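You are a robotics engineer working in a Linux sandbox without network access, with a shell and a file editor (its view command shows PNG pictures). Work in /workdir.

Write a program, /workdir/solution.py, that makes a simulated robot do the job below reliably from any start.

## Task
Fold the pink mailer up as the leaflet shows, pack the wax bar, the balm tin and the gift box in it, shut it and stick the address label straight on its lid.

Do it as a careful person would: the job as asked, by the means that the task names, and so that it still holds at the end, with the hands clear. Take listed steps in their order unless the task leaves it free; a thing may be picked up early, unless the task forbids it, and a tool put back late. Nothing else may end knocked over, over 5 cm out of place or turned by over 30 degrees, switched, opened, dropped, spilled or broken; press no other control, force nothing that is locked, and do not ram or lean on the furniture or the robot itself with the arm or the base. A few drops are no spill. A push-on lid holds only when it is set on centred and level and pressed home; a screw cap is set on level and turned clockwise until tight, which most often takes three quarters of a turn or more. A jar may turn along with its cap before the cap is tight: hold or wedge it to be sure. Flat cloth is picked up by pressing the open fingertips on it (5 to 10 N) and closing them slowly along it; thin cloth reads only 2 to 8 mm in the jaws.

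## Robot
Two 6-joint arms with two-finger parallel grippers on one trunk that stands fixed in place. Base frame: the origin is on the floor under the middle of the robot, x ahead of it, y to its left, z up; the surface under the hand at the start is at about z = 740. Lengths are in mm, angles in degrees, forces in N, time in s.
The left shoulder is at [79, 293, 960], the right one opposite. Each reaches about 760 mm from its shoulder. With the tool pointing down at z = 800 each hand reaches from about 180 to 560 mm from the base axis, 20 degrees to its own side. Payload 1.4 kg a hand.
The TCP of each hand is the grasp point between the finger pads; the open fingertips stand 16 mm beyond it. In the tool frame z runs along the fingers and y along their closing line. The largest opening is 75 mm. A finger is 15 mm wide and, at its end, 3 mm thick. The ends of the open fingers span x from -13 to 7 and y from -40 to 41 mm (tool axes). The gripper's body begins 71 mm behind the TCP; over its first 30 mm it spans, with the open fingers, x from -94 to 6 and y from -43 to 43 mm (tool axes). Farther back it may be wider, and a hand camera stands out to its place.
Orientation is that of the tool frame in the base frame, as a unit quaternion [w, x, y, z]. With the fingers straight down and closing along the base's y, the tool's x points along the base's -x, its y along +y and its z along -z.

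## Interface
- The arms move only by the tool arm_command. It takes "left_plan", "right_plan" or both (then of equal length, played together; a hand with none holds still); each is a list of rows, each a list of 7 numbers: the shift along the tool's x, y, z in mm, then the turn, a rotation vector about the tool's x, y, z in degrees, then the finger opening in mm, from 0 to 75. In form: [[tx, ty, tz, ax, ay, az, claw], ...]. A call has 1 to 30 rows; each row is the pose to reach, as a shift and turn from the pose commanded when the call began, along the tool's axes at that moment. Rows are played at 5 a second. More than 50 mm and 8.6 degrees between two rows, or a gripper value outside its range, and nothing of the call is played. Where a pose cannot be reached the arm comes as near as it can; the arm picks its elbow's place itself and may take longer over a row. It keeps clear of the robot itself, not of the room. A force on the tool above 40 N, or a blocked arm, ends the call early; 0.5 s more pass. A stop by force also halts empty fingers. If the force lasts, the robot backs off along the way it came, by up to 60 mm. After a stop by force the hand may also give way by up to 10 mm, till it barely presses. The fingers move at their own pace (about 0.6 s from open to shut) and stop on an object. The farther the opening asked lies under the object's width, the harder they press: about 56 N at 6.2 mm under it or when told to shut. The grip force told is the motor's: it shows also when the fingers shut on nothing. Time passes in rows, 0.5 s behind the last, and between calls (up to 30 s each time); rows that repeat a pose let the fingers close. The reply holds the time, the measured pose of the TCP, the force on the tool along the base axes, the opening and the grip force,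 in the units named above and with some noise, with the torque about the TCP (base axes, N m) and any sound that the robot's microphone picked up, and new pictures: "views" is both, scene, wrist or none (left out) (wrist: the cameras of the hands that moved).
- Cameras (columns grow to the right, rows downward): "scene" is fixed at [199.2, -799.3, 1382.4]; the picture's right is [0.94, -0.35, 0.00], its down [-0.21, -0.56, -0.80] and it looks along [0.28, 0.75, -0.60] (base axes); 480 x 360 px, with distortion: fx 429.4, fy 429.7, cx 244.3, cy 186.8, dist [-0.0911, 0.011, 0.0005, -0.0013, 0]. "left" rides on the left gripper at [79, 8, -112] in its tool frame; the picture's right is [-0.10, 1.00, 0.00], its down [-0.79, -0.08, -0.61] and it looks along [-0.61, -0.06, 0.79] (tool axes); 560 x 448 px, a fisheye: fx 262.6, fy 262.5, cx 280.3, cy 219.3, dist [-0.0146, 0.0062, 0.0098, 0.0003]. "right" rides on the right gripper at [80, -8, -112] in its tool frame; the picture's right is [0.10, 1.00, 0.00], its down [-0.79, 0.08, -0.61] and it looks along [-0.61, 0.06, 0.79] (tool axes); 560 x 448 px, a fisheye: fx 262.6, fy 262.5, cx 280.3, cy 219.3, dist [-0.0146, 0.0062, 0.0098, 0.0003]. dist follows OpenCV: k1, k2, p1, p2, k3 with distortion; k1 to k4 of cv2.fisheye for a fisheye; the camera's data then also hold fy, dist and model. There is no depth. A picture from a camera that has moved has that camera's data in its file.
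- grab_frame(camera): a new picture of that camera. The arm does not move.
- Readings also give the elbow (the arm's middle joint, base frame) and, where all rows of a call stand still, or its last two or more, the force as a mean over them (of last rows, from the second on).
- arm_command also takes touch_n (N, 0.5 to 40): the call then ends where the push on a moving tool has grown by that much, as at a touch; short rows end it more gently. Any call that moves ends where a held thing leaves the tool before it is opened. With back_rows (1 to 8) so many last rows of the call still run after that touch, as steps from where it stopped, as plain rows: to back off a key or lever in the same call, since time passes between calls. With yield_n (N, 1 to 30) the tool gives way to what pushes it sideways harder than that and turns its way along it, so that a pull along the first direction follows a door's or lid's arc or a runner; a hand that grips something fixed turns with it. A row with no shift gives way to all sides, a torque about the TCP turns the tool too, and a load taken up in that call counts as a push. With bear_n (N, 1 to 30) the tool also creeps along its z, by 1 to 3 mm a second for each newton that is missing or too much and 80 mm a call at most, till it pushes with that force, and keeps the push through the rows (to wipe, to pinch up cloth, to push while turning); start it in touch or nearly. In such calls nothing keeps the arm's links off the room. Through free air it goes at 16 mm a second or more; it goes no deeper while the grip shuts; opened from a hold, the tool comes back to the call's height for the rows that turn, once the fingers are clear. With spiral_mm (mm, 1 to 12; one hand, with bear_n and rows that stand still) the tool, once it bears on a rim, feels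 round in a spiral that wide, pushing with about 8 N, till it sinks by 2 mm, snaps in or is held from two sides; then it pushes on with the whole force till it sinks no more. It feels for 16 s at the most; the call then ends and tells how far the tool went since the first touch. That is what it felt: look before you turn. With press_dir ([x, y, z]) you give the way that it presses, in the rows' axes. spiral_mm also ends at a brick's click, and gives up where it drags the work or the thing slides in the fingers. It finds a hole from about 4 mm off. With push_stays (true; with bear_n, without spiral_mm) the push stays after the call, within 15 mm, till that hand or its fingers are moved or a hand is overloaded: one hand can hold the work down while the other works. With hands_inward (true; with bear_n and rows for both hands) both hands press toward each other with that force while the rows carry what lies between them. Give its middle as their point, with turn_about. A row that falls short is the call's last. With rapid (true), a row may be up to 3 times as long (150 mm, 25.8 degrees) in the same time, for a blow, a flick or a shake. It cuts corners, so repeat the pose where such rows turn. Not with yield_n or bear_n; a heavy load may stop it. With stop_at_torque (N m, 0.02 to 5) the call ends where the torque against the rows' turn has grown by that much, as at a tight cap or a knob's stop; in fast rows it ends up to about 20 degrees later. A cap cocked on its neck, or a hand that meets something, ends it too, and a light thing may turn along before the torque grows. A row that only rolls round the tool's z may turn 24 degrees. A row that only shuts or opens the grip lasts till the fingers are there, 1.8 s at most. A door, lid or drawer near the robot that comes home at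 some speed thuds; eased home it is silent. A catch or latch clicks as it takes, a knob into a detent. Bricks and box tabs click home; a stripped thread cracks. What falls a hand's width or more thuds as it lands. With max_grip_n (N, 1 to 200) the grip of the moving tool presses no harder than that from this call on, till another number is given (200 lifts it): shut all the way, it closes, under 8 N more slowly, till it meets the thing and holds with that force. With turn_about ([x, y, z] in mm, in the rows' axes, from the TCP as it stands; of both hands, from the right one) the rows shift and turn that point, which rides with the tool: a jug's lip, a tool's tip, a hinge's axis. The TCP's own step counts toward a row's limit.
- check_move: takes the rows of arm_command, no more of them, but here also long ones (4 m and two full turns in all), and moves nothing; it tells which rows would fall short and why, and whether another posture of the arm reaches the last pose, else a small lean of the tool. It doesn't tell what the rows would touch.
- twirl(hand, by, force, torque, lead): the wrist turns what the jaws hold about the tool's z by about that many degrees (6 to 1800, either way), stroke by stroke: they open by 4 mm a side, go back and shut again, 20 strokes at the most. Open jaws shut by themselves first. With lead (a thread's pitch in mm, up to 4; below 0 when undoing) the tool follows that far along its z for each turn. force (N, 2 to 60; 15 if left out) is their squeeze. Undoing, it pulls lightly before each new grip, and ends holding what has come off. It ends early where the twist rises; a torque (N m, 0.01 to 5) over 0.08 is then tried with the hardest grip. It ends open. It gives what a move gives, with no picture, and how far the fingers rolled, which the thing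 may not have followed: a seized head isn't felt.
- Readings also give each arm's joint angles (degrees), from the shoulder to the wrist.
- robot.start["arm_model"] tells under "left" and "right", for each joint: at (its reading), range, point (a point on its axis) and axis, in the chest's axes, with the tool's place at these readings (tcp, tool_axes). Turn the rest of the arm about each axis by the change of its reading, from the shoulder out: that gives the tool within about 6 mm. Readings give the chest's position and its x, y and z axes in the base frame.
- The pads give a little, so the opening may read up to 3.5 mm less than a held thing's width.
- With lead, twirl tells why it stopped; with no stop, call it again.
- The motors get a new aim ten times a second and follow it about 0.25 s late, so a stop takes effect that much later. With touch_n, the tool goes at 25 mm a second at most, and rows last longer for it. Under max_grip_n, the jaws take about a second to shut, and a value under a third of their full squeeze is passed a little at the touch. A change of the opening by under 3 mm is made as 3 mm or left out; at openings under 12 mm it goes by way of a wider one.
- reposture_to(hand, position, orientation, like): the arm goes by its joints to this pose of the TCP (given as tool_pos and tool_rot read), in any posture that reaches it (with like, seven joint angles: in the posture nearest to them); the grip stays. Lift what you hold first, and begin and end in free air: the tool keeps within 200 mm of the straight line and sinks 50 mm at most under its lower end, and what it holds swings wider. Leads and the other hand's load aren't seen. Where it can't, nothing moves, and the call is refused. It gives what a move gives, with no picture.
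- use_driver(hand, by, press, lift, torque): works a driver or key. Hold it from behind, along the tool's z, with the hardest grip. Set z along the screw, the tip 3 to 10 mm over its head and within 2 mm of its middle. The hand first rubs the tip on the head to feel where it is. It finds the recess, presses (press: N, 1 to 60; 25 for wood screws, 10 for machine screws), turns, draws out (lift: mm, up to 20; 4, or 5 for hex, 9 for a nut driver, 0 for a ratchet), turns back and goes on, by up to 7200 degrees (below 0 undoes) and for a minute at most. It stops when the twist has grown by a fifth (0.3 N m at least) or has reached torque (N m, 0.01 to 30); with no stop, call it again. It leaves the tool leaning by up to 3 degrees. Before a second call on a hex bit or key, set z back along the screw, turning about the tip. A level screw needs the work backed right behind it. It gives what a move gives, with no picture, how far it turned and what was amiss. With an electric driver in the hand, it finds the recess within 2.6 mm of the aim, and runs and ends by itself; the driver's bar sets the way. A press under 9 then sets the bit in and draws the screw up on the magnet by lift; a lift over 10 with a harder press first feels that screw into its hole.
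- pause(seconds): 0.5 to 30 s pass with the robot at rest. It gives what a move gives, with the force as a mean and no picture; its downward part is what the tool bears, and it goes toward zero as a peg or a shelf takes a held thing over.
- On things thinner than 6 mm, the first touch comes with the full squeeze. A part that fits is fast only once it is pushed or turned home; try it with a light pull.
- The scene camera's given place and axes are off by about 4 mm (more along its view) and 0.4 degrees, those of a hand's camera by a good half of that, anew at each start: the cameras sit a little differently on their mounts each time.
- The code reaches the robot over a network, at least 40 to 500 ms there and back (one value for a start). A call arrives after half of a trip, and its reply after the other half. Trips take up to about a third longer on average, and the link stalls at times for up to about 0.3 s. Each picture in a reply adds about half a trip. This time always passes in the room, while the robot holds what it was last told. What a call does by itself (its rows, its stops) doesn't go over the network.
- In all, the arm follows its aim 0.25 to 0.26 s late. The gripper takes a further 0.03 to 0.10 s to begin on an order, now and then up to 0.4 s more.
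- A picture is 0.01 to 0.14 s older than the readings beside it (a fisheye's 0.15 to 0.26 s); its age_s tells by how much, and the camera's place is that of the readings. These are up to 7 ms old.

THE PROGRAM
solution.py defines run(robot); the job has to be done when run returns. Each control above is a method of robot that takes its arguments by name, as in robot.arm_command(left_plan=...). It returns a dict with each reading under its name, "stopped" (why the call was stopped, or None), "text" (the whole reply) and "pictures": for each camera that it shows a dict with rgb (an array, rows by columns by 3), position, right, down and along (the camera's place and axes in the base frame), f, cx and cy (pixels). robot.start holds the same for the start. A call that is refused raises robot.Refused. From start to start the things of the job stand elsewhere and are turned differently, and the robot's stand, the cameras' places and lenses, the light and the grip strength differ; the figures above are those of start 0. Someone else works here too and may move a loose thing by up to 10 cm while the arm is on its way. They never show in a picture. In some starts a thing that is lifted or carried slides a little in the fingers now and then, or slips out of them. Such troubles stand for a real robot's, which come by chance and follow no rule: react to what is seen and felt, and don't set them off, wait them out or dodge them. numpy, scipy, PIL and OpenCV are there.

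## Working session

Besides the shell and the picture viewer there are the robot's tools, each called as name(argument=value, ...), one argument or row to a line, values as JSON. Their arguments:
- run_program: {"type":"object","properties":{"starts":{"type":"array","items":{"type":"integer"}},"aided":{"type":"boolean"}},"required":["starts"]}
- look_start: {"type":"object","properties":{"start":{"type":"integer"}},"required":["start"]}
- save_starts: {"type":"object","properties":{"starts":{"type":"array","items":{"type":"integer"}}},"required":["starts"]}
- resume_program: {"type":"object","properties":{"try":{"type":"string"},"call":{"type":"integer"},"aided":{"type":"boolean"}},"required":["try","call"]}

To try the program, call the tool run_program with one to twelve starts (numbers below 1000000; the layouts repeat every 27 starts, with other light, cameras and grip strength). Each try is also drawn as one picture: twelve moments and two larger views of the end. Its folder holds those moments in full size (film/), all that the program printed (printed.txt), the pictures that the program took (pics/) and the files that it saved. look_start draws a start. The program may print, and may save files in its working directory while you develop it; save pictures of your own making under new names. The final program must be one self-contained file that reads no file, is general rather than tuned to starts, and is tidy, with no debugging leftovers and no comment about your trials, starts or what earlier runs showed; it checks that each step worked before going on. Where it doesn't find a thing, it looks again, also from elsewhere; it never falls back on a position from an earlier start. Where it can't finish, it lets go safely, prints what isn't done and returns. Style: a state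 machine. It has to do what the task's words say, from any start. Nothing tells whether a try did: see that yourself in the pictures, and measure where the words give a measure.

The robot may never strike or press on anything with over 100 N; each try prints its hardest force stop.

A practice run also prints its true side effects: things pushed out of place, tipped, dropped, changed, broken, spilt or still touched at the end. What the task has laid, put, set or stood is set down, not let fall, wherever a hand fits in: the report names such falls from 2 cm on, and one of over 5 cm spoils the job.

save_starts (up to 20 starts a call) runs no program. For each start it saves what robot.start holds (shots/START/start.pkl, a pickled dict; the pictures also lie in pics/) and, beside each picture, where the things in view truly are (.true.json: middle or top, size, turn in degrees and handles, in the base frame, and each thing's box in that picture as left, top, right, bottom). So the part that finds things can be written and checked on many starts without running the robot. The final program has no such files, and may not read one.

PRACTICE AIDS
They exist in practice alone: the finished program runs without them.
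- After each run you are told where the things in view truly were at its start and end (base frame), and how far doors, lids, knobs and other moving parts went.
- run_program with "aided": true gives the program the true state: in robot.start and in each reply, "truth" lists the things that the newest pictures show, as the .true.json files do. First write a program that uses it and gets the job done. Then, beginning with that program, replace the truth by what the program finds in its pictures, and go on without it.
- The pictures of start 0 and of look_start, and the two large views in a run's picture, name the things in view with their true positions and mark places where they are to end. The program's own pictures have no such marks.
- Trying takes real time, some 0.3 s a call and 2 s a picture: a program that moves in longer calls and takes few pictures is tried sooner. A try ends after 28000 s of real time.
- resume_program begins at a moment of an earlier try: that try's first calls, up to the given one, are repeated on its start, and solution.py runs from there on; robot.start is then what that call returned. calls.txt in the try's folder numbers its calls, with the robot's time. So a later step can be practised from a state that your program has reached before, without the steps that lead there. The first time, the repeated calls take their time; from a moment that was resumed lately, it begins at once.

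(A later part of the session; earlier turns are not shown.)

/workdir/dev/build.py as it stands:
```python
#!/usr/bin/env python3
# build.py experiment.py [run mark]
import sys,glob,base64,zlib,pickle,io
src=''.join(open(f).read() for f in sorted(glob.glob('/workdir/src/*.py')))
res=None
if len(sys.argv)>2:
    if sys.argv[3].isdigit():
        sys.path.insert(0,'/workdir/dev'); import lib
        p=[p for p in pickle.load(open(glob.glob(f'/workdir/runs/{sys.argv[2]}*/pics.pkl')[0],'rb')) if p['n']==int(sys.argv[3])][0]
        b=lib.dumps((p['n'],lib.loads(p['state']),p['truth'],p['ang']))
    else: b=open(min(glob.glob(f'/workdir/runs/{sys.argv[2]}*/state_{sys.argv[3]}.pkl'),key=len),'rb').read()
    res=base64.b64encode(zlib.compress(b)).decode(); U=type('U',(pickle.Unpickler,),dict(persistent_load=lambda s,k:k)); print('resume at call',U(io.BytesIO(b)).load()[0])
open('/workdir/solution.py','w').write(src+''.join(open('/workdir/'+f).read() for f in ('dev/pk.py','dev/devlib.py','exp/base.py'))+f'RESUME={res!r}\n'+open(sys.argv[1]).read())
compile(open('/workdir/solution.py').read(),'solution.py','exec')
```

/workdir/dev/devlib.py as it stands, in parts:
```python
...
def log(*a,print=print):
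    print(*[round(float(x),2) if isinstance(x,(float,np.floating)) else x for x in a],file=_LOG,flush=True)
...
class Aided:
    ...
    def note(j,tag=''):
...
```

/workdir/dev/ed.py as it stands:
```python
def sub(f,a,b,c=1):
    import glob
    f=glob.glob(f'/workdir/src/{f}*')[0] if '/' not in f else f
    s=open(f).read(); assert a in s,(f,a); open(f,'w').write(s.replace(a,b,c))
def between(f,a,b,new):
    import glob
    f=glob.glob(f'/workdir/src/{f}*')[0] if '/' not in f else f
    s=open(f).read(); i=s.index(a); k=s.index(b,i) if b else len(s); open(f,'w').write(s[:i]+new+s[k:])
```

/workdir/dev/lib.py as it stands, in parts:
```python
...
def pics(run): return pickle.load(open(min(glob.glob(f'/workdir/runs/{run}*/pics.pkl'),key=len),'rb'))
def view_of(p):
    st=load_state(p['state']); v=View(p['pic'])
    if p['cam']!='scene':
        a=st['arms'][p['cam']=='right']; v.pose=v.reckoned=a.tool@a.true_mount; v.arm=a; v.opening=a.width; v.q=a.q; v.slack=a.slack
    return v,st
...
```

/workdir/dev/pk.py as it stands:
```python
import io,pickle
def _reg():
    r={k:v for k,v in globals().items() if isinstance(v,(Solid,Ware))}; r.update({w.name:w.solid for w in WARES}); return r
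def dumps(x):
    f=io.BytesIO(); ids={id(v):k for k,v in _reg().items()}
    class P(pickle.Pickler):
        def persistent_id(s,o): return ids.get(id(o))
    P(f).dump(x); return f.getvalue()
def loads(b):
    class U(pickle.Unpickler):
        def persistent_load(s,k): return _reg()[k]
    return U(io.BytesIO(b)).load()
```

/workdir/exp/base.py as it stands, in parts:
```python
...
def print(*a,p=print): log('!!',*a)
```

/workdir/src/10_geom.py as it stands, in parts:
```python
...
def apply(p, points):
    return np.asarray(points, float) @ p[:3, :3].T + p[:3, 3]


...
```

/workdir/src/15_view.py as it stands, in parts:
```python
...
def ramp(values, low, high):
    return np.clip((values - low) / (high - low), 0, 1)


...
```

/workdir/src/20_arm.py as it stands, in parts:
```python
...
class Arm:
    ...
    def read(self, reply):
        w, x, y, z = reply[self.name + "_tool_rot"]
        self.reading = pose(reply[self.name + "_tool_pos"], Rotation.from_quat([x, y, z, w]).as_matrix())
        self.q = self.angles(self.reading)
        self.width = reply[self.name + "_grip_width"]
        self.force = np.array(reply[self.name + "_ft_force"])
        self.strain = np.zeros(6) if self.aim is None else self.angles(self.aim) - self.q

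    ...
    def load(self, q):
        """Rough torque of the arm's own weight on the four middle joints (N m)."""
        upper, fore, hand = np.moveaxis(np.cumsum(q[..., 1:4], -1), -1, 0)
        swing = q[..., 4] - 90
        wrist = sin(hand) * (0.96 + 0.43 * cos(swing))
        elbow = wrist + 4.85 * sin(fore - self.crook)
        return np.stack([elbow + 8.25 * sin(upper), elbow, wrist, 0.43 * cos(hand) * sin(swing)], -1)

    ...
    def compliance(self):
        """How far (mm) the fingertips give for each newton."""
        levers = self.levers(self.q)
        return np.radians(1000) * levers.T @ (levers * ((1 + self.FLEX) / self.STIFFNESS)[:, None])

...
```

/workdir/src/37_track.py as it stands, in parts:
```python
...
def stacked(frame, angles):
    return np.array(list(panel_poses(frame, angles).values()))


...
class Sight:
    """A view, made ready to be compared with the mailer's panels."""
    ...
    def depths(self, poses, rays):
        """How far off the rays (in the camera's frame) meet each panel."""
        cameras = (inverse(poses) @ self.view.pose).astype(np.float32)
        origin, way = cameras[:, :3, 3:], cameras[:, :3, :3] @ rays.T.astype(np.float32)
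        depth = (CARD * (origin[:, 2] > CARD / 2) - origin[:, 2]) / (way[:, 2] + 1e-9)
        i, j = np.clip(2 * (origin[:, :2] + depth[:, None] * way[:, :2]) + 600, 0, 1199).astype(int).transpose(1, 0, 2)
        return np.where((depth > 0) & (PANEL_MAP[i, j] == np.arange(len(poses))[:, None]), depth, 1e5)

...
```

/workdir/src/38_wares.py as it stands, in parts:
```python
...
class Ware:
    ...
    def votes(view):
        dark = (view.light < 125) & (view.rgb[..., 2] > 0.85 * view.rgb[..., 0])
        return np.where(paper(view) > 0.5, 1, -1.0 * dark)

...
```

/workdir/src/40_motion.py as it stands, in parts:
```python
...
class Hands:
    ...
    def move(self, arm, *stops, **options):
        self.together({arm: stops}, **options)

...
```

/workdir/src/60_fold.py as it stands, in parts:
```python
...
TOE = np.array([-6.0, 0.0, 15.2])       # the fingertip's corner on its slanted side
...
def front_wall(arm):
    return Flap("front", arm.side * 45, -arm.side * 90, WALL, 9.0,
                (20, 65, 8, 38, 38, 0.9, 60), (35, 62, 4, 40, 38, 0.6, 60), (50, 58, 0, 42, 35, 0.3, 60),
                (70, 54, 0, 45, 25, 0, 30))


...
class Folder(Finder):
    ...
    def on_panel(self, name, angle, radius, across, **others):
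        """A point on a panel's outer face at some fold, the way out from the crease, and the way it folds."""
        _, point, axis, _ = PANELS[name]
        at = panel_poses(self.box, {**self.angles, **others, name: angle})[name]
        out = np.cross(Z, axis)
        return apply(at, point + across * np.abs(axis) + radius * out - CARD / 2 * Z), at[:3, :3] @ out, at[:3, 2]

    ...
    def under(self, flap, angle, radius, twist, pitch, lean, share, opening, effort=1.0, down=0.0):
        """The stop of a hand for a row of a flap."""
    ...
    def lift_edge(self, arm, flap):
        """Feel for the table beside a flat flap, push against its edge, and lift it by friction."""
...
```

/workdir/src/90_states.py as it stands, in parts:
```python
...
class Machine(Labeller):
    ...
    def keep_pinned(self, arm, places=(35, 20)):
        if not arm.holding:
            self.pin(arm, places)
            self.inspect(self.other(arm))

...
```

```bash
cd /workdir && cat > dev/t94.py <<'E'
exec(open('dev/lib.py').read())
old=unclipped
def new(rgb):
    red, green, blue = np.moveaxis(cv2.GaussianBlur(rgb, (0, 0), 0.7), -1, 0)
    warm, least, top = red > blue + 30, np.minimum(green, blue), np.percentile(red, 99.5)
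    clipped = ramp(red, min(top - 14, 244), min(top - 7, 251))
    faded = clipped * (red > green + 8) * (blue > 0.95 * green) * (red < 1.33 * least)
    clipped *= float(max(ramp(np.sum(red[warm] > 248) / (warm.sum() + 1), 0.04, 0.1), ramp(faded.mean(), 0.006, 0.012)))
    lost = clipped * ramp(red - green, 3, 8) * np.maximum(1.4 * least - red, 0)
    return rgb + lost[..., None] * np.float32(X), clipped * ramp(least, top - 17, top - 10)
res=[]
for r in sys.argv[1:]:
  for d in sorted(glob.glob(f'runs/{r}*')):
    P=pickle.load(open(d+'/pics.pkl','rb'))
    for p in P[::2]:
        if p['cam']=='scene': continue
        rgb=np.asarray(p['pic']['rgb'],np.float32)
        a,b=old(rgb)[0],new(rgb)[0]
        if (np.abs(a-b)[...,0]>15).mean()<0.003: continue
        out=[]
        for f in (old,new):
            unclipped=f; v,st=view_of(p); s=Sight(v,[])
            if st.get('box') is None: break
            inside_=s.depths(stacked(st['box'],st['angles']),s.rays).min(0)<1e4
            out+=[int(s.votes[inside_].sum()/100),int(np.maximum(s.votes[~inside_],0).sum()/100)]
        if out: res.append((d[5:],p['n'],out[2]-out[0],out[3]-out[1]))
print(len(res))
print('gains',sorted(res,key=lambda r:-r[2])[:6])
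print('false',sorted(res,key=lambda r:-r[3])[:10])
print('loss',sorted(res,key=lambda r:r[2])[:4])
E
python3 dev/t94.py 133 130
```

```text
270
gains [('133_start286', 13, 480, 17), ('133_start286', 51, 459, 7), ('133_start286', 97, 449, 10), ('133_start286', 21, 389, 28), ('133_start286', 87, 388, 16), ('133_start286', 85, 378, 21)]
false [('133_start281', 26, 83, 33), ('133_start272', 348, 0, 31), ('133_start286', 21, 389, 28), ('133_start286', 85, 378, 21), ('133_start272', 17, 0, 20), ('133_start272', 395, 0, 19), ('133_start277', 21, 154, 19), ('133_start286', 13, 480, 17), ('133_start286', 87, 388, 16), ('130_start24', 13, 54, 16)]
loss [('133_start270', 34, 0, 1), ('133_start270', 42, 0, 0), ('133_start270', 44, 0, 1), ('133_start270', 71, 0, 1)]
```

```bash
cd /workdir && cat > /tmp/e.py <<'E'
exec(open('dev/ed.py').read())
between('15','def unclipped(rgb):','class View:','''def unclipped(rgb):
    """A picture in which overexposed card has been given back the red that was cut off, and where no colour is left."""
    red, green, blue = np.moveaxis(cv2.GaussianBlur(rgb, (0, 0), 0.7), -1, 0)
    warm, least, top = red > blue + 30, np.minimum(green, blue), np.percentile(red, 99.5)
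    ceiling = 255 if top > 253 else top - 3     # a camera may dim its picture after the cut
    clipped = ramp(red, ceiling - 11, ceiling - 4)
    faded = clipped * (red > green + 8) * (blue > 0.95 * green) * (red < 1.33 * least)
    clipped *= float(max(ramp(np.sum(red[warm] > 248) / (warm.sum() + 1), 0.04, 0.1), ramp(faded.mean(), 0.006, 0.012)))
    lost = clipped * ramp(red - green, 3, 8) * np.maximum(1.4 * least - red, 0)
    return rgb + lost[..., None] * np.float32(X), clipped * ramp(least, ceiling - 17, ceiling - 10)


''')
E
python3 /tmp/e.py; sed -n 8,22p src/15_view.py | cut -c1-60; cat src/60_fold.py
```

```text
def unclipped(rgb):
    """A picture in which overexposed card has been given ba
    red, green, blue = np.moveaxis(cv2.GaussianBlur(rgb, (0,
    warm, least, top = red > blue + 30, np.minimum(green, bl
    ceiling = 255 if top > 253 else top - 3     # a camera m
    clipped = ramp(red, ceiling - 11, ceiling - 4)
    faded = clipped * (red > green + 8) * (blue > 0.95 * gre
    clipped *= float(max(ramp(np.sum(red[warm] > 248) / (war
    lost = clipped * ramp(red - green, 3, 8) * np.maximum(1.
    return rgb + lost[..., None] * np.float32(X), clipped * 


class View:
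    """A picture with the lens and the pose of its camera.""


# ---------------------------------------------------------------- folding

TOE = np.array([-6.0, 0.0, 15.2])       # the fingertip's corner on its slanted side
HEEL = np.array([6.0, 0.0, 15.2])       # and that on its straight side
PALM = np.array([6.0, 0.0, -71.0])      # the edge of the hand's body between the fingers
CREASE_TORQUE = 1.2                     # N mm for each mm of a crease that is being folded
PIN_FORCE = 23
FRONT_PEAK = 146                        # creased so far, the front wall stays upright
EAR_PEAK = 135
ROLLING = np.transpose([                # a side wall's roll; the finger's radius and lean, the opening, the effort
    (10, 48, 45, 0, 1), (25, 48, 45, 60, 1), (45, 48, 40, 72, 1), (70, 47, 33, 74, 1),
    (95, 46, 22, 66, 1), (120, 46, 10, 53, 1), (142, 47, 2, 42, 0.6)])


def springs_back_to(angle):
    return 0.56 * max(angle - 12.5, 0)


class Flap:
    """A flat flap, and how a finger raises it: one corner of its tip lifts the edge, the other slips in under it.

    A row holds the flap's angle, the finger's distance from the crease, the hand's twist, pitch and lean,
    the share of the force that acts along the flap, and the opening.
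    """

    def __init__(self, name, across, yaw, length, force, *rows):
        self.name, self.across, self.yaw, self.length, self.force = name, across, yaw, length, force
        self.finger = np.sign(np.cross(Z, PANELS[name][2]) @ turn(Z, yaw)[:3, 1])
        self.table = 0.0        # the height at which the finger has felt the table
        lift = atan2(7.5, length)
        self.landing = (0, length + 8, -8, 0, 6, 0, 60)
        self.lifting = [(0.7 * lift, length, -8, 25, 6, 1, 60), (lift, length, -8, 35, 35, 1, 60),
                        (lift, length, 8, 35, 35, 0.9, 60)]
        self.rows = rows


def front_wall(arm):
    return Flap("front", arm.side * 45, -arm.side * 90, WALL, 9.0,
                (20, 65, 8, 38, 38, 0.9, 60), (35, 62, 4, 40, 38, 0.6, 60), (50, 58, 0, 42, 35, 0.3, 60),
                (70, 54, 0, 45, 25, 0, 30))


def back_ear(arm):
    return Flap(arm.name + " back ear", 82, 0, EAR, 5.5,
                (22, 51.5, 8, 35, 38, 0.65, 60), (38, 49, 4, 35, 38, 0.45, 60), (55, 44, 0, 35, 32, 0.15, 60),
                (75, 38, 0, 25, 20, 0, 30), *[(angle, 36, 0, 20, 10, 0, 20) for angle in (95, 115, EAR_PEAK)])


def side_wall(arm):
    return Flap(arm.name + " outer", 0, 0, SIDE_FLAP, 4.2,
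                (11, 133, 8, 35, 42, 0.8, 60), (19, 127, 4, 30, 55, 0.4, 60), (28, 115, 0, 25, 65, 0, 50),
                (40, 100, 0, 25, 65, 0, 50), (55, 96, 0, 25, 58, 0, 50),
                *[(angle, 96, 0, 25, 50, 0, 60) for angle in (70, 85, 96)])


def finished_wall(arm):
    return {f"{arm.name} {part}": 90 for part in ("outer", "top", "inner", "front ear", "back ear")}


class Folder(Finder):

    def along(self, *direction):
        return self.box[:3, :3] @ direction

    def on_panel(self, name, angle, radius, across, **others):
        """A point on a panel's outer face at some fold, the way out from the crease, and the way it folds."""
        _, point, axis, _ = PANELS[name]
        at = panel_poses(self.box, {**self.angles, **others, name: angle})[name]
        out = np.cross(Z, axis)
        return apply(at, point + across * np.abs(axis) + radius * out - CARD / 2 * Z), at[:3, :3] @ out, at[:3, 2]

    def pushing(self, name, angle, radius, across, attitude, opening=None, edgewise=0.0, effort=1.0, **others):
        """The stop at which a hand holds a panel at an angle, against its crease."""
        point, out, onward = self.on_panel(name, angle, radius, across, **others)
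        _, _, axis, outline = PANELS[name]
        force = effort * CREASE_TORQUE * np.ptp(outline @ axis) * min(angle / 12.5, 1) / radius
        return Stop(pose(point, self.box[:3, :3]) @ attitude, opening, force * onward - edgewise * out,
                    {**others, name: angle})

    def pin(self, arm, places):
        """Hold the mailer down with the open fingertips."""
        def way(y, yaw, pitch):
            return [Stop(self.hand((51, arm.side * y, CARD + 7 * sin(pitch)), -arm.side * yaw, pitch), 60)]

        stop, = way(*self.roomiest(arm, way, places, (90, 65, 45), (45, 35, 25, 15, 8)))
        self.reach(arm, self.reachable(arm, shift(z=80) @ stop.tool), stop.opening)
        self.move(arm, stop)
        self.press(arm, -PIN_FORCE * Z)
        arm.holding = "floor"

    def unpin(self, *arms, rise=90.0):
        for arm in arms:
            arm.holding = None
        self.together({arm: [Stop(arm.tool), shift(z=8) @ arm.tool] for arm in arms}, stride=3)
        self.together({arm: [self.reachable(arm, shift(z=rise) @ arm.goal)] for arm in arms})

    def drag(self, target):
        """Slide the flat blank with the fingertips of both hands."""
        def hold(arm, box, yaw, y, lean):
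            return box @ hand_pose((0, arm.side * y, CARD + 2), -arm.side * yaw, 12, arm.side * lean)

        ways, holds = {}, {}
        for arm in self.arms:
            choice = self.roomiest(arm, lambda *choice: [Stop(hold(arm, box, *choice), 0) for box in (self.box, target)],
                                   (15, 45, 70), (140, 120, 105), (0, 15))
            first, last, holds[arm] = [hold(arm, box, *choice) for box in (self.box, target, pose())]
            self.reach(arm, shift(z=40) @ first, 0)
            way = apply(last, TIP) - apply(first, TIP)
            push = 3.7 * way / max(np.linalg.norm(way), 4) - 7 * Z
            ways[arm] = [first, *[Stop(first, push=-7 * Z)] * 2, Stop(first, push=push), Stop(last, push=push)]
        self.together(ways, stride=8, twist=2)
        self.steer({arm: way[-1:] * 4 for arm, way in ways.items()}, leeway=40)
        left, right = [apply(arm.tool, TIP) for arm in self.arms]
        self.box = on_table(*left[:2], atan2(*(left - right)[1::-1]) - 90) @ shift(y=-apply(holds[self.left], TIP)[1])
        self.note('dragged')
        self.unpin(*self.arms)

    def slide(self, arm, target):
        """Move the blank by its raised front wall."""
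        wall = self.angles["front"]

        def way(pitch):
            upright = hand_pose((-HALF_DEPTH, arm.side * 30, 45), -arm.side * 90, pitch)
            return [Stop(self.box @ turn(Y, wall - 90, PANELS["front"][1]) @ upright, 36, angles={"front": wall})]

        grasp, = way(*self.roomiest(arm, way, (30, 20, 40)))
        self.reach(arm, grasp.tool @ shift(z=-45), 36)
        self.move(arm, grasp)
        self.grip(arm, 0, max_grip_n=45)
        self.holds(arm, "front", 1, 5)
        self.carry(target)
        self.let_go(arm)

    def under(self, flap, angle, radius, twist, pitch, lean, share, opening, effort=1.0, down=0.0):
        """The stop of a hand for a row of a flap."""
        attitude = hand_pose((0, 0, flap.table), flap.yaw + flap.finger * twist, pitch, -flap.finger * lean,
                             TOE + flap.finger * opening / 2 * Y)
        stop = self.pushing(flap.name, angle, radius, flap.across, attitude, opening,
                            share * flap.force * (1 + 0.12 * self.attempt), effort)
        stop.push -= down * Z
        return stop

    def scoop(self, arm, flap):
        """Fold a flap up from the table; where it stands ajar, the finger joins its way there."""
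        raised, pinning = self.angles.get(flap.name, 0), self.other(arm)
        if flap.length * sin(raised) < 8:
            self.lift_edge(arm, flap)
            rows = flap.rows
        else:
            rows = [(*row[:5], 0.7 * row[5], row[6], row[0] > raised)
                    for row in (flap.lifting[-1], *flap.rows) if row[0] > 0.7 * raised - 5]
            beside = self.under(flap, rows[0][0], flap.length + 12, *rows[0][2:5], 0, rows[0][6], 0)
            self.reach(arm, self.reachable(arm, shift(z=20) @ beside.tool), beside.opening)
            self.move(arm, beside)
        self.together({arm: [self.under(flap, *row) for row in rows],
                       pinning: [Stop(pinning.goal, push=pinning.push * (row[5], row[5], 1)) for row in rows]},
                      stride=5 + flap.length / 50)
        self.note('over')

    def lift_edge(self, arm, flap):
        """Feel for the table beside a flat flap, push against its edge, and lift it by friction."""
        def toe():
            """How far the fingertip's corner is beyond the flap's edge, and how high."""
            edge, out, _ = self.on_panel(flap.name, 0, flap.length, flap.across)
            return np.array([out, Z]) @ (apply(arm.tool, TOE + flap.finger * arm.width / 2 * Y) - edge)

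        beside = self.under(flap, *flap.landing)
        self.reach(arm, self.reachable(arm, shift(z=40) @ beside.tool), beside.opening)
        self.move(arm, beside, stride=15)
        self.press(arm, -5 * Z)
        if toe()[1] < -8 and not DRY:
            self.table_edge += 15
            raise Trouble("the finger finds no table beside the blank")
        flap.table = np.clip(toe()[1], -3, 3)
        self.press(self.other(arm), max(flap.force - 5.5, 0) * self.on_panel(flap.name, 0, 0, 0)[1] - PIN_FORCE * Z)
        self.move(arm, *[self.under(flap, 0, flap.length - 1, -8, 0, 6, share, 60, down=down) for share, down in (
            (0.3, 5), (0.6, 5), (0.8, 4.5), (1, 4), (1, 3), (1, 2), (1, 2))], stride=3)
        self.note(('toe', round(float(flap.table), 1), *toe().round(1).tolist()))
        if not -20 < toe()[0] < 7.5:
            raise Trouble(f"the finger does not bear on the {flap.name}")
        self.move(arm, *[self.under(flap, *row) for row in flap.lifting], stride=4, twist=2)
        self.note('under')
        if -toe()[0] > (25 if flap.length > WALL else 45):
            raise Trouble(f"the {flap.name} has slipped off the finger")

    def raise_front(self, arm):
        flap = front_wall(arm)
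        self.scoop(arm, flap)
        effort = 1.0
        for angle, tolerance in ((90, 6), (110, 6), (127, 8), (FRONT_PEAK, 2)):
            stop, onward = self.under(flap, angle, 50, 0, 45, 10, 0, 20, effort), self.on_panel("front", angle, 0, 0)[2]
            self.move(arm, stop, stride=6)
            self.note(('front', angle, round(effort, 1)))
            self.insist([arm], onward, 9, tolerance)
            effort *= arm.push @ onward / (stop.push @ onward)
        self.note('peak')
        self.call("pause", seconds=4)
        self.move(arm, *[self.under(flap, angle, 50, 0, 45, 10, 0, 20, 0) for angle in (120, 95, 72)], stride=10)
        self.angles.update({"front": springs_back_to(FRONT_PEAK), "left front ear": -11, "right front ear": -11})
        self.move(arm, shift(z=45) @ arm.goal)

    def fold_front_ear(self, arm):
        """Sweep in an ear that stands free in the air, with the inner face of a finger."""
        name, tilt = arm.name + " front ear", -self.angles["front"]

        def stop(pitch, wedge, angle, radius, opening=24, effort=1.0):
            attitude = turn(Y, -tilt) @ hand_pose((0, 0, 0), 0, pitch - tilt, -arm.side * wedge, HEEL + arm.side * opening / 2 * Y)
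            result = self.pushing(name, angle, radius, -85, attitude, opening, 0, effort)
            result.angles = {name: max(angle, 0)}
            return result

        def way(pitch, wedge):
            first = min(self.angles.get(name, 0) - 6, -10)
            return [stop(pitch, wedge, first, EAR + 6, 24, 0), stop(pitch, wedge, first, EAR - 6, 24, 0),
                    stop(pitch, wedge, 10, EAR - 9), stop(pitch, wedge, 35, EAR - 13),
                    *[stop(pitch, np.interp(angle, (35, 95), (wedge, 5)), angle, EAR - 15) for angle in steps(35, EAR_PEAK, 20)]]

        pitch, wedge = self.roomiest(arm, way, (20, 10, 30, 0, 40), (50, 40))
        stops = way(pitch, wedge)
        self.reach(arm, pose(self.along(0, arm.side * 15, 10)) @ stops[0].tool, 24)
        self.move(arm, *stops, stride=8)
        self.note('swept')
        self.insist([arm], self.on_panel(name, EAR_PEAK, 0, 0)[2], 5)
        self.call("pause", seconds=5)
        rest = springs_back_to(EAR_PEAK)
        self.move(arm, *[stop(pitch, 10, angle, EAR - 15, 40, 0) for angle in steps(EAR_PEAK, rest - 12, 20)], stride=12)
        self.angles[name] = rest
        self.move(arm, Stop(arm.goal @ shift(z=-50), angles={name: rest}))

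    def fold_flat_ear(self, arm):
        flap = back_ear(arm)
        self.scoop(arm, flap)
        self.insist([arm], self.on_panel(flap.name, EAR_PEAK, 0, 0)[2], 5)
        self.move(arm, *[self.under(flap, angle, 36, 0, 20, 10, 0, 30, 0) for angle in (115, 90, 62)], stride=10)
        self.angles[flap.name] = springs_back_to(EAR_PEAK)
        self.move(arm, arm.goal @ shift(z=-45))

    def on_ear(self, arm, wall, angle, opening=None, down=0.0):
        """The stop of a hand that holds a wall's ear by the faces, at an angle of that wall."""
        _, point, axis, _ = PANELS[wall]
        return Stop(self.box @ turn(axis, angle - 90, point) @ arm.upright, opening, -down * Z,
                    {wall: angle, f"{arm.name} {wall} ear": 90})

    def take_ear(self, arm, wall):
        """Straddle an ear, however it splays, bring it square and grip it."""
        def way(pitch):
            arm.upright = hand_pose((x, arm.side * EAR_AT, z), 0, pitch)
            grasp = self.on_ear(arm, wall, self.angles.get(wall, 0), 24)
            upright = [self.on_ear(arm, wall, 89, 0)] * (wall == "front")
            return [*[Stop(pose(part * splay) @ grasp.tool @ shift(z=-back), 40, angles=grasp.angles)
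                      for part, back in ((0.8, 40), (0.6, 0))], grasp, *upright]

        x, z, pitches = (28, 33, range(50, 121, 5)) if wall == "back" else (-25, 36, range(15, 41, 5))
        splay = self.along(0, arm.side * EAR * cos(self.angles[f"{arm.name} {wall} ear"]), 0)
        above, astride, grasp, *_ = way(*self.roomiest(arm, way, pitches))
        self.reach(arm, above.tool, above.opening)
        self.move(arm, astride, grasp)
        self.grip(arm, 0, max_grip_n=45)
        self.note('gripped')
        self.holds(arm, "ear", 1, 5)

    def heave(self, arm, wall, angle, down):
        """Turn a wall by the ear that a hand holds, as far as the hand has room."""
        first = self.on_ear(arm, wall, self.angles.get(wall, 0))
        arm.upright = arm.upright @ inverse(first.tool) @ arm.goal
        stops = [self.on_ear(arm, wall, part, None, down) for part in steps(first.angles[wall], angle, 3)]
        stops[1:] = itertools.takewhile(lambda stop: self.leeway(arm, [stop]) > 4, stops[1:])
        self.move(arm, *stops, twist=4)
        self.angles.update(stops[-1].angles)
        self.note(('heaved', round(self.angles[wall])))
        return self.angles[wall]

    def carry(self, target):
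        """Move the mailer by what the hands hold of it."""
        change, lift, self.box = target @ inverse(self.box), shift(z=5), target
        self.together({arm: [lift @ arm.tool, lift @ change @ arm.tool, Stop(change @ arm.tool, push=-2 * Z)]
                       if arm.holding else [arm.goal, self.lookout(arm), self.lookout(arm)]
                       for arm in self.arms}, stride=10, twist=2)
        self.note('carried')

    def hold_ears(self, arm):
        """Stand the fingertips on the floor, and shut them on the ends of both ears of a side."""
        ears = {f"{arm.name} {part}": angle for part, angle in (("front ear", 90), ("back ear", 90), ("outer", 30))}
        outside, astride, low = [self.hand((15, arm.side * y, z), 0, 33) for y, z in ((94, 25), (EAR_AT, 20), (EAR_AT, 6))]
        self.reach(arm, outside @ shift(z=-65), 36)
        self.move(arm, Stop(outside, angles=ears), Stop(astride, 12), stride=12)
        self.move(arm, Stop(astride, 7), low, Stop(low, push=-7 * Z), stride=4)
        self.grip(arm, 0, max_grip_n=45)
        self.note('shut')
        self.holds(arm, "ears", 1, 6)
        self.press(arm, -12 * Z)
        self.note('firm')

    def holds(self, arm, part, least, most):
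        """Check by the opening that the fingers have shut on as much card as they should."""
        arm.holding = part if least <= arm.width <= most or DRY else None
        if not arm.holding:
            raise Trouble(f"the {arm.name} hand has shut on {arm.width:.0f} mm")

    def let_go(self, arm, opening=36, rise=45):
        if arm.holding == "floor":
            return self.unpin(arm)
        arm.holding = None
        self.move(arm, Stop(arm.tool))
        arm.contact = TIP
        self.grip(arm, opening)
        self.move(arm, self.reachable(arm, arm.goal @ shift(z=-rise)))

    def raise_side(self, arm):
        flap = side_wall(arm)
        self.scoop(arm, flap)
        self.move(arm, *[self.under(flap, angle, radius, 0, 25, 60, 0, 60, 0)
                         for angle, radius in ((80, 100), (60, 100), (38, 105), (35, 160))])
        self.angles[flap.name] = springs_back_to(93)

    def roll_side(self, arm):
        """Roll a side wall down over the ears with one finger while the other backs it."""
        side = arm.name

        def stop(outer, roll, pitch=48, most=45):
            top = np.interp(roll, (0, 25, 100, 160), (0, 13, 65, 80))
            radius, lean, opening, effort = [np.interp(roll, ROLLING[0], values) for values in ROLLING[1:]]
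            attitude = hand_pose((0, 0, 0), 0, np.interp(outer, (45, 90), (pitch, 48)),
                                 -arm.side * min(lean + 0.6 * (90 - outer), np.interp(outer, (45, 90), (most, 45))),
                                 (5, -arm.side * opening / 2, 15.2))
            return self.pushing(side + " inner", roll - top, radius, 28, attitude, opening, 0, effort * (roll > rolled),
                                **{side + " outer": outer, side + " top": top})

        def way(*attitude):
            first = stop(raised - 10, 0.8 * rolled, *attitude)
            beside = pose(self.along(0, arm.side * (45 - attitude[1]) / 2.5, 0)) @ first.tool
            return [Stop(beside @ shift(z=-45), first.opening), Stop(beside, angles=first.angles), first,
                    *[stop(outer, rolled + 10, *attitude) for outer in steps(raised, 90, 20)]]

        raised, rolled = self.angles[side + " outer"], min(self.rolled(arm), 110)
        above, *stops = way(*self.roomiest(arm, way, (48, 32, 16), (45, 32, 20)))
        self.reach(arm, above.tool, above.opening)
        self.move(arm, *stops, stride=12)
        self.note('upright')
        self.move(arm, *[stop(90, roll) for roll in ROLLING[0] if roll > rolled + 12], stride=6)
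        self.note('rolled')

    def rolled(self, arm):
        return max(sum(self.angles.get(f"{arm.name} {part}", 0) for part in ("top", "inner")), 0)

    def lock(self, *names):
        self.locked.update(names)
        self.angles.update(dict.fromkeys(names, 90))

    def astride(self, arm, opening):
        """The stop of a hand that has a rolled wall between its fingers and its palm on top."""
        return Stop(self.hand((34, arm.side * (95 - opening / 2), 20), 0, 50), opening, -3 * Z, finished_wall(arm))

    def square_wall(self, arm):
        arm.contact = PALM
        self.move(arm, self.astride(arm, 38), stride=4)
        with suppress(Stopped):
            self.press(arm, -24 * Z)
            self.note('squared')
            self.press(arm, -3 * Z)
        self.move(arm, self.astride(arm, 12), stride=2)

    def pinch_wall(self, arm, load, squeeze):
        """Pinch the rolled wall flat and rock it down, so that its tabs find their slots."""
        self.press(arm, -load * Z)
        self.grip(arm, 0, max_grip_n=squeeze)
        if not 6 < arm.width < 30 and not DRY:
            raise Trouble(f"the {arm.name} wall is not between the fingers")
        for aside, down in ((0, 16), (2, 25), (-2, 23), (0, 26)):
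            self.press(arm, self.along(0, aside, -down))
        self.note('pinched')
        self.clicks += 2 * DRY

    def press_tabs(self, arm):
        """Pinch the wall in various ways till both tabs click; they drop home when the fingers part."""
        for load, squeeze in ((4, 45), (4, 10), (10, 25), (6, 14), (14, 30)) * 2:
            try:
                if self.clicks < 2:
                    self.pinch_wall(arm, load, squeeze)
                self.grip(arm, max(arm.width + 3, 16))
                self.press(arm, -18 * Z)
            except Stopped:         # a jolt; the wall would unroll if it were let go now
                self.move(arm, self.astride(arm, 16), stride=3)
                continue
            self.note(load)
            if self.clicks >= 2:
                return

    def keep_wall(self, arm):
        """Take a wall that has clicked home by its faces."""
        grasp = self.hand((30, arm.side * 89.8, 36), 0, 40)
        if np.linalg.norm(difference(arm.goal, grasp)) > 60:
            self.reach(arm, grasp @ shift(z=-70), 36)
        self.move(arm, Stop(arm.tool), grasp, stride=6)
        arm.contact = TIP
        self.grip(arm, 0, max_grip_n=45)
        self.press(arm, -8 * Z)
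        self.holds(arm, "wall", 6, 12)
```

```bash
cd /workdir && cat dev/t88.py | head -30; python3 dev/t88.py front_wall 125 130 133 | cut -c1-170; grep -n "raising_the_front_wall" -A22 src/90_states.py | sed -n '/def raising_the_front_wall/,$p' | head -40
```

```text
import glob,sys,re
for r in sys.argv[2:]:
  for d in sorted(glob.glob(f'runs/{r}_*')):
    st=''; out=[]
    for l in open(d+'/log.txt'):
        if l.startswith('== mark'): st=l.split()[2]
        if sys.argv[1] not in st: continue
        h='r' if 'right' in st or 'front' in st else 'l'
        m=re.search(r'\|.* %s (\S+) (\S+) F(\S+)'%h,l); a=re.findall(r'(?:front|[LR]BE|[LR]O)=(\S+)',l)
        if "'toe'" in l and m: out.append('T'+re.search(r"'toe', ([^)]*)",l)[1].replace(' ','')+' F'+m[3])
        elif (' under' in l or ' over' in l) and m: out.append(l.split()[1][0]+' '+(a[0] if a else '-')+' '+m[2]+('F'+m[3])*(' under' in l))
    if out: print(d[5:].replace('_start','/'),*out)
125/116 T0.6,2.2,-0.2 F(-10,0,-1) u 12.8 (4,-3,-1)F(-8,1,-1) o 142.8 (-2,-1,9)
125/133 T0.7,0.5,0.4 F(-8,-1,-1) u 7.3 (1,-5,-2)F(-8,0,-1) o 139.6 (3,1,10)
125/138 T0.5,0.0,0.6 F(-8,-1,-1) u 11.8 (6,-5,0)F(-9,-3,3) o 141.6 (-1,1,8)
125/150 T0.2,0.3,0.0 F(-9,-1,-2) u 12.5 (5,-5,0)F(-7,-1,-2) o 141.4 (0,0,9)
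125/154 T-0.3,-0.9,0.3 F(-7,0,-1) u 8.1 (5,-8,-2)F(-7,1,-3) o 140.3 (2,0,9)
125/20 T-0.3,-0.8,0.4 F(-9,0,-1) u 13.4 (8,-6,-1)F(-7,0,-4) o 140.1 (-2,0,7)
125/21 T1.0,3.2,-0.2 F(-8,0,-1) u - (67,-3,52)F(0,0,-1) T0.9,2.9,-0.2 F(-10,0,-3) u - (72,-6,58)F(-1,1,-1) T1.3,-0.5,0.2 F(-12,-1,-1) u 38.8 (30,-7,20)F(-7,-1,-2)
125/23 T0.3,0.2,0.4 F(-9,0,-2) u 12.3 (6,-6,-1)F(-7,0,-2) o 141.0 (1,0,8)
125/24 T0.5,1.0,0.5 F(-8,-2,-1) u 6.9 (1,-6,-1)F(-12,-4,6) o 84.7 (-29,-6,-12) T0.3,-40.7,6.1 F(-5,0,-3) u 63.2 (40,3,30)F(-3,-1,0) o 143.6 (0,0,10)
125/26 T0.4,1.0,-0.3 F(-9,0,-3) u 10.7 (2,-3,-1)F(-8,0,-2) o 141.6 (-1,0,9)
130/103 T0.4,1.6,1.0 F(-9,0,0) u 12.2 (1,-2,1)F(-9,0,-1) o 68.3 (-3,0,-1)
130/133 T0.2,9.5,0.0 F(0,1,4) u - (-3,-9,-3)F(-11,-3,6) o - (29,7,24) T0.3,8.9,0.1 F(-1,0,5) u - (51,4,41)F(0,1,-2) T0.5,9.3,-0.1 F(-1,1,5) u 0.4 (-4,-7,-4)F(-13,-2,3) o 
130/201 T1.0,1.6,-0.1 F(-10,0,-1) u 9.7 (-2,-1,1)F(-8,1,-2) o 70.9 (1,0,3)
130/206 T0.7,1.5,-0.3 F(-9,1,-1) u 11.0 (1,-4,-1)F(-8,0,-1) o 73.7 (3,-2,3)
130/21 T1.0,2.8,-0.9 F(-8,1,1) u 13.5 (0,1,2)F(-8,1,-4) o 78.5 (7,0,5)
130/213 T-0.2,-0.8,0.1 F(-7,1,-1) u 7.0 (1,-5,-1)F(-12,-4,6) o 66.3 (0,-4,-1)
130/222 T-1.3,-3.8,2.4 F(-8,-2,0) u 7.7 (-1,-3,0)F(-10,-1,2) o 66.9 (1,0,3)
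130/231 T0.2,-0.2,-0.1 F(-9,1,0) u 13.9 (6,-3,0)F(-7,1,-2) o 66.6 (0,-2,0)
130/24 T0.2,-0.4,0.2 F(-10,-2,-1) u 7.1 (1,-4,-1)F(-11,0,3) o 65.9 (0,-3,0)
130/30 T0.1,1.0,0.3 F(-9,1,0) u 11.9 (1,-2,1)F(-9,-1,-3) o 68.7 (0,-1,1)
133/270 T-0.2,1.2,1.5 F(-8,-1,1) u 7.6 (-1,-5,-1)F(-10,-1,0) o 67.3 (1,-2,1)
133/271 T0.8,2.3,0.7 F(-8,0,0) u 10.1 (0,-6,-2)F(-8,0,-3) o 69.9 (1,-2,1)
133/272 T0.3,-1.3,1.2 F(-8,0,-2) u 13.1 (-8,-20,-10)F(-14,-5,3) o 64.6 (1,3,3)
133/274 T1.4,3.1,2.0 F(-9,-1,-1) u 14.7 (11,-6,4)F(-8,1,-2) o 67.1 (4,-6,1)
133/275 T0.4,1.7,0.4 F(-11,0,-2) u 8.2 (-1,-2,-1)F(-8,1,-2) o 72.4 (4,-1,4)
133/277 T1.0,2.0,-0.2 F(-9,-1,-1) u 8.6 (-1,-4,-2)F(-8,0,-3) o 71.3 (2,-2,2)
133/281 T0.4,0.2,0.4 F(-10,0,-1) u - (63,-3,53)F(0,1,0) T0.5,2.1,-0.1 F(-10,-1,-1) u - (68,-2,59)F(-1,0,0) T0.6,1.7,-0.1 F(-10,0,-1) u 48.6 (33,-1,23)F(-6,1,-1) o 66.1 (0
133/284 T-0.0,0.8,0.1 F(-9,-1,-1) u 12.6 (5,-4,0)F(-7,0,-4) o 66.7 (0,-2,1)
133/295 T-0.8,-0.7,-0.9 F(-9,-1,-1) u 8.7 (3,-3,-1)F(-7,1,-1) o 68.8 (3,-1,3)
180:    def raising_the_front_wall(self):
181-        if self.attempt and self.left.holding and self.lacks("front", 5):
182-            self.let_go(self.left)
183-            return self.placing_the_blank
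184-        self.keep_pinned(self.left, ((22, 35, 10, 35)[self.attempt], 35))
185-        self.ensure(self.right, "front", 60, self.raise_front)
186-        self.let_go(self.left)
187-        self.inspect(self.left)
188-        return self.folding_the_right_ears
189-
190-    def fold_ears(self, arm):
191-        self.make_way(arm, back_ear(arm))
192-        self.ensure(arm, arm.name + " front ear", 58, self.fold_front_ear)
193-        self.ensure(arm, arm.name + " back ear", 58, self.fold_flat_ear)
194-
195-    def folding_the_right_ears(self):
196-        self.fold_ears(self.right)
197-        return self.folding_the_left_ears
198-
199-    def folding_the_left_ears(self):
200-        self.fold_ears(self.left)
201-        return self.raising_the_left_side
202-
```

```bash
cd /workdir && cat exp/x.py | head -20; cat exp/full.py; cat src/40_motion.py
```

```text
def experiment(j):
    j.attempt=1; a=j.left
    for peak in (55,):
        f=back_ear(a); f.rows=[r for r in f.rows if r[0]<=75]
        j.angles[f.name]=11; j.scoop(a,f); j.move(a,a.goal@shift(z=-45)); j.inspect(a,unsure=[f.name])
    j.fold_flat_ear(a); j.inspect(a,unsure=[f.name])
    f=side_wall(a); f.rows=f.rows[:4]; j.scoop(a,f); j.back_off(a); j.inspect(a,unsure=[f.name])
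    j.raise_side(a); j.inspect(a,unsure=[f.name])
def experiment(j):
    if getattr(j,'state',None):
        first=getattr(j,j.state); j.__class__=type('J',(Job,),dict(finding_the_mailer=lambda s:first))
    j.work()

# ---------------------------------------------------------------- moving

class Trouble(Exception):
    """A step did not go as it should."""


class NoRoom(Trouble):
    """There is no clear way for a hand."""


class Slipped(Trouble):
    """What the hand carried has left it."""


class Stopped(Trouble):
    """The robot has ended a move early."""


class Stop:
    """A place on a hand's way: its pose, its opening and the force that its fingertips exert."""

    def __init__(self, tool, opening=None, push=(0, 0, 0), angles=None):
        self.tool, self.opening, self.push, self.angles = tool, opening, push, angles or {}


def between(first, last, part):
    """The pose part of the way along the fingertips' straight line."""
    return first @ pose(TIP) @ nudge(difference(first @ pose(TIP), last @ pose(TIP)) * part) @ pose(-TIP)


def eased(run):
    """The rows after the first of a run (rows by arms by values), slowed down toward its end."""
    sizes = np.abs(np.diff(run[..., :6], axis=0) / [1, 1, 1, 2, 2, 2]).max((1, 2)) + 1e-3
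    left, rows = np.r_[np.cumsum(sizes[::-1])[::-1], 0], np.arange(len(run))
    marks = [float(rows[-1])]
    while marks[-1] > 1e-6:
        way = np.interp(marks[-1], rows, left)
        marks.append(max(marks[-1] - 1, np.interp(-(way + 0.15 + np.sqrt(1.2 * way)), -left, rows)))
    return np.apply_along_axis(lambda values: np.interp(marks[-2::-1], rows, values), 0, run)


class Hands:
    """Moves both arms to true poses and takes pictures."""

    def __init__(self, robot):
        self.robot = robot
        self.left, self.right = self.arms = [Arm(name, robot.start) for name in ("left", "right")]
        self.reply = robot.start
        self.clicks = 0
        self.touched = set()    # the folds that the fingers have worked on since the last look

    def call(self, control, **arguments):
        self.reply = getattr(self.robot, control)(**arguments)
        for arm in self.arms:
            arm.read(self.reply)
        self.clicks += sum(line.count("click") for line in self.reply["text"].splitlines() if line.startswith("heard"))
        return self.reply

    def look(self, arm):
        view = View(self.robot.grab_frame(camera=arm.name)["pictures"][arm.name])
        view.arm, view.q, view.slack, view.opening = arm, arm.q, arm.slack, arm.width
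        view.told_mount = inverse(arm.reading) @ view.pose
        view.pose = view.reckoned = arm.tool @ arm.true_mount
        return view

    def set_aim(self, arm):
        """Give the motors their aim outright, or the nearest that they accept; after this it is known exactly."""
        aim = arm.aim
        for part in (0, 0.15, 0.3, 0.6, 1):
            arm.aim = between(aim, arm.reading, part)
            x, y, z, w = Rotation.from_matrix(arm.aim[:3, :3]).as_quat().tolist()
            with suppress(self.robot.Refused):
                return self.call("reposture_to", hand=arm.name, position=arm.aim[:3, 3].tolist(),
                                 orientation=[w, x, y, z], like=np.insert(arm.angles(arm.aim), 2, 0).tolist())
        raise Trouble(f"the {arm.name} arm takes no aim")

    def renew_aims(self, arms):
        for _ in range(4):
            if not any(self.set_aim(arm)["stopped"] for arm in arms):
                return
            arms = self.arms        # a stop takes the aim from both arms
        for arm in self.arms:
            arm.rest_at(arm.tool)
        raise Trouble("the arms are stopped again and again")

    def reposture(self, arm, tool):
        arm.rest_at(tool)
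        self.renew_aims([arm])

    def drive(self, plans, openings=None, pushes=None, **options):
        """Play runs of motor angles, openings and forces, five a second."""
        openings = {arm: np.atleast_1d(run) for arm, run in (openings or {}).items()}
        pushes = {arm: np.atleast_2d(run) for arm, run in (pushes or {}).items()}
        count = max(len(run) for runs in (plans, openings, pushes) for run in runs.values())

        def padded(run):
            return np.asarray(run, float)[np.minimum(np.arange(count), len(run) - 1)]

        tracks = {}
        for arm in {**plans, **openings, **pushes}:
            q = np.clip(padded(plans.get(arm, [arm.wanted])), arm.limits[:, 0] + 3, arm.limits[:, 1] - 3)
            tracks[arm] = ([arm.aim, *arm.aims(q, padded(pushes.get(arm, [arm.push])))],
                           padded(openings.get(arm, [arm.opening])))
        rows = []
        for i in range(count):
            sixes = {arm: difference(aims[i], aims[i + 1]) for arm, (aims, _) in tracks.items()}
            size = max(max(np.linalg.norm(s[:3]) / 48, np.linalg.norm(s[3:]) / 8, 1e-6) for s in sixes.values())
            rows += [{arm: (aims[i] @ nudge(sixes[arm] * part), widths[i]) for arm, (aims, widths) in tracks.items()}
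                     for part in steps(0, 1, 1 / size)]
        while rows:
            turns = [max(np.linalg.norm(difference(arm.aim, row[arm][0])[3:]) for arm in row) for row in rows[:30]]
            count = np.sum(np.maximum.accumulate(turns) < 160)
            part, rows = rows[:count], rows[count:]
            arguments = {arm.name + "_plan": [[*difference(arm.aim, row[arm][0]).tolist(), float(row[arm][1])]
                                              for row in part] for arm in tracks}
            for arm in tracks:
                arm.aim, arm.opening = part[-1][arm]
            reply = self.call("arm_command", **arguments, **options)
            short = [float(way) for way in re.findall(r"short by ([\d.]+) mm", reply["text"])]
            why = reply["stopped"] or ("out of reach" if sum(short) > 25 else "")
            slipped = "left the tool" in why
            if slipped and not any(arm.held for arm in tracks):      # a fold gave way between the fingers
                done = int(re.search(r"\d+", why + " 30").group())
                for arm in tracks:
                    arm.aim = part[:done][-1][arm][0]
                self.renew_aims(self.arms)
                rows = part[min(done, len(part) - 1):] + rows
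            elif why:
                for arm in tracks:
                    arm.rest_at(arm.tool)
                self.renew_aims(self.arms)
                raise (Slipped if slipped else Stopped)(f"the arm was stopped: {why}")
            elif short:
                self.renew_aims(tracks)

    def play(self, runs, **options):
        """Play rows of motor angles, opening and force for each arm, with a gentle end."""
        rows = eased(np.stack([[np.r_[arm.wanted, arm.opening, arm.push], *run] for arm, run in runs.items()], 1))
        self.drive(*[{arm: rows[:, i, part] for i, arm in enumerate(runs)} for part in (slice(6), 6, slice(7, 10))],
                   **options)

    def together(self, ways, stride=20.0, twist=5.0, **options):
        """Take hands along straight lines through their stops, in step with each other."""
        runs = {arm: [] for arm in ways}
        last = {arm: (arm.goal, np.r_[arm.opening, arm.push]) for arm in ways}
        for stops in zip(*ways.values()):
            stops = [stop if isinstance(stop, Stop) else Stop(stop) for stop in stops]
            sixes = [difference(last[arm][0] @ pose(TIP), stop.tool @ pose(TIP)) for arm, stop in zip(ways, stops)]
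            size = max(max(np.linalg.norm(six[:3]) / stride, np.linalg.norm(six[3:]) / twist, 1) for six in sixes)
            for arm, stop in zip(ways, stops):
                self.touched.update(stop.angles)
                tool, rest = last[arm]
                last[arm] = stop.tool, np.r_[rest[0] if stop.opening is None else stop.opening, stop.push]
                parts = steps(0, 1, 1 / size)
                angles = arm.motor_angles(np.array([between(tool, stop.tool, part) for part in parts]))
                runs[arm] += list(np.c_[angles, rest + np.outer(parts, last[arm][1] - rest)])
        self.play(runs, **options)

    def move(self, arm, *stops, **options):
        self.together({arm: stops}, **options)

    def swing(self, targets, openings=None):
        """Take hands to poses through free air, by the joints."""
        changes = {arm: arm.motor_angles(tool) - arm.wanted for arm, tool in targets.items()}
        size = np.abs(np.array([*changes.values()]) / [4, 4, 5, 6, 6, 7]).max() + 1e-6
        self.play({arm: [np.r_[arm.wanted + change * part, (openings or {}).get(arm, arm.opening), 0, 0, 0]
                         for part in steps(0, 1, 1 / size)] for arm, change in changes.items()})
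        for arm, change in changes.items():
            if np.abs(arm.strain).max() < 6:
                arm.learn_friction(np.abs(change) > 4)
                continue
            self.renew_aims([arm])
            if np.abs(arm.strain).max() > 6:
                raise Trouble(f"the {arm.name} arm is held up")

    def press(self, arm, force):
        """Build up a force on what the fingertips touch."""
        self.drive({}, pushes={arm: np.linspace(arm.push, force, 4)[1:]})

    def insist(self, arms, direction, most, tolerance=2.0):
        """Push harder along a direction until the fingertips have got there; gives what is still missing."""
        for attempt in range(6):
            missing = {arm: (apply(arm.goal, TIP) - apply(arm.tool, TIP)) @ direction for arm in arms}
            more = {arm: min(way / (direction @ arm.compliance() @ direction), most - arm.push @ direction, 3)
                    for arm, way in missing.items() if way > tolerance}
            if max(more.values(), default=0) < 0.2 or attempt == 5:
                return max(missing.values())
            self.drive({}, pushes={arm: arm.push + np.outer(steps(0, force, 1), direction) for arm, force in more.items()})

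    def steer(self, ways, leeway=24.0, **options):
        """Take hands from stop to stop, and make up by force for what their fingertips fall short."""
        extra = {arm: np.zeros(3) for arm in ways}
        for stops in zip(*ways.values()):
            self.together({arm: [Stop(stop.tool, stop.opening, stop.push + extra[arm], stop.angles)]
                           for arm, stop in zip(ways, stops)}, stride=3, **options)
            self.note(('steer', *[arm.push.round(1).tolist() for arm in ways]))
            for arm in ways:
                missing = apply(arm.goal, TIP) - apply(arm.tool, TIP)
                if np.linalg.norm(missing) > leeway:
                    raise Trouble(f"the {arm.name} hand is held up")
                extra[arm] += 0.7 * np.linalg.solve(arm.compliance() + np.eye(3), missing)
                extra[arm] *= min(1, 4 / (np.linalg.norm(extra[arm]) + 1e-9))

    def grip(self, arm, opening, **options):
        self.drive({}, {arm: [opening] * 2}, **options)
```

```bash
cd /workdir && cat > exp/x.py <<'E'
def experiment(j):
    j.keep_pinned(j.left,(22,35))
    a=j.right; f=front_wall(a); rows=f.lifting; first=np.array((0,f.length-1,-8,0,6,1,60),float)
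    f.lifting=[tuple(first)]
    j.lift_edge(a,f)
    log('compl',np.linalg.eigh(a.compliance())[0],np.linalg.eigh(a.compliance())[1].T.round(2).tolist())
    last=first
    for r,n in zip(rows,(6,6,2)):
        for p in np.linspace(0,1,n+1)[1:]:
            row=last+(np.array(r)-last)*p
            j.move(a,j.under(f,*row),stride=4,twist=2)
            edge,out,_=j.on_panel('front',0,f.length,f.across)
            t=np.array([out,Z])@(apply(a.tool,TOE+f.finger*a.width/2*Y)-edge)
            j.note((*row[[0,3,4]].round().tolist(),*t.round(1).tolist()))
            if t[0]<-25: return
        last=np.array(r)
E
python3 dev/build.py exp/x.py 133_start281 raising_the_front_wall
```

```text
resume at call 54
```

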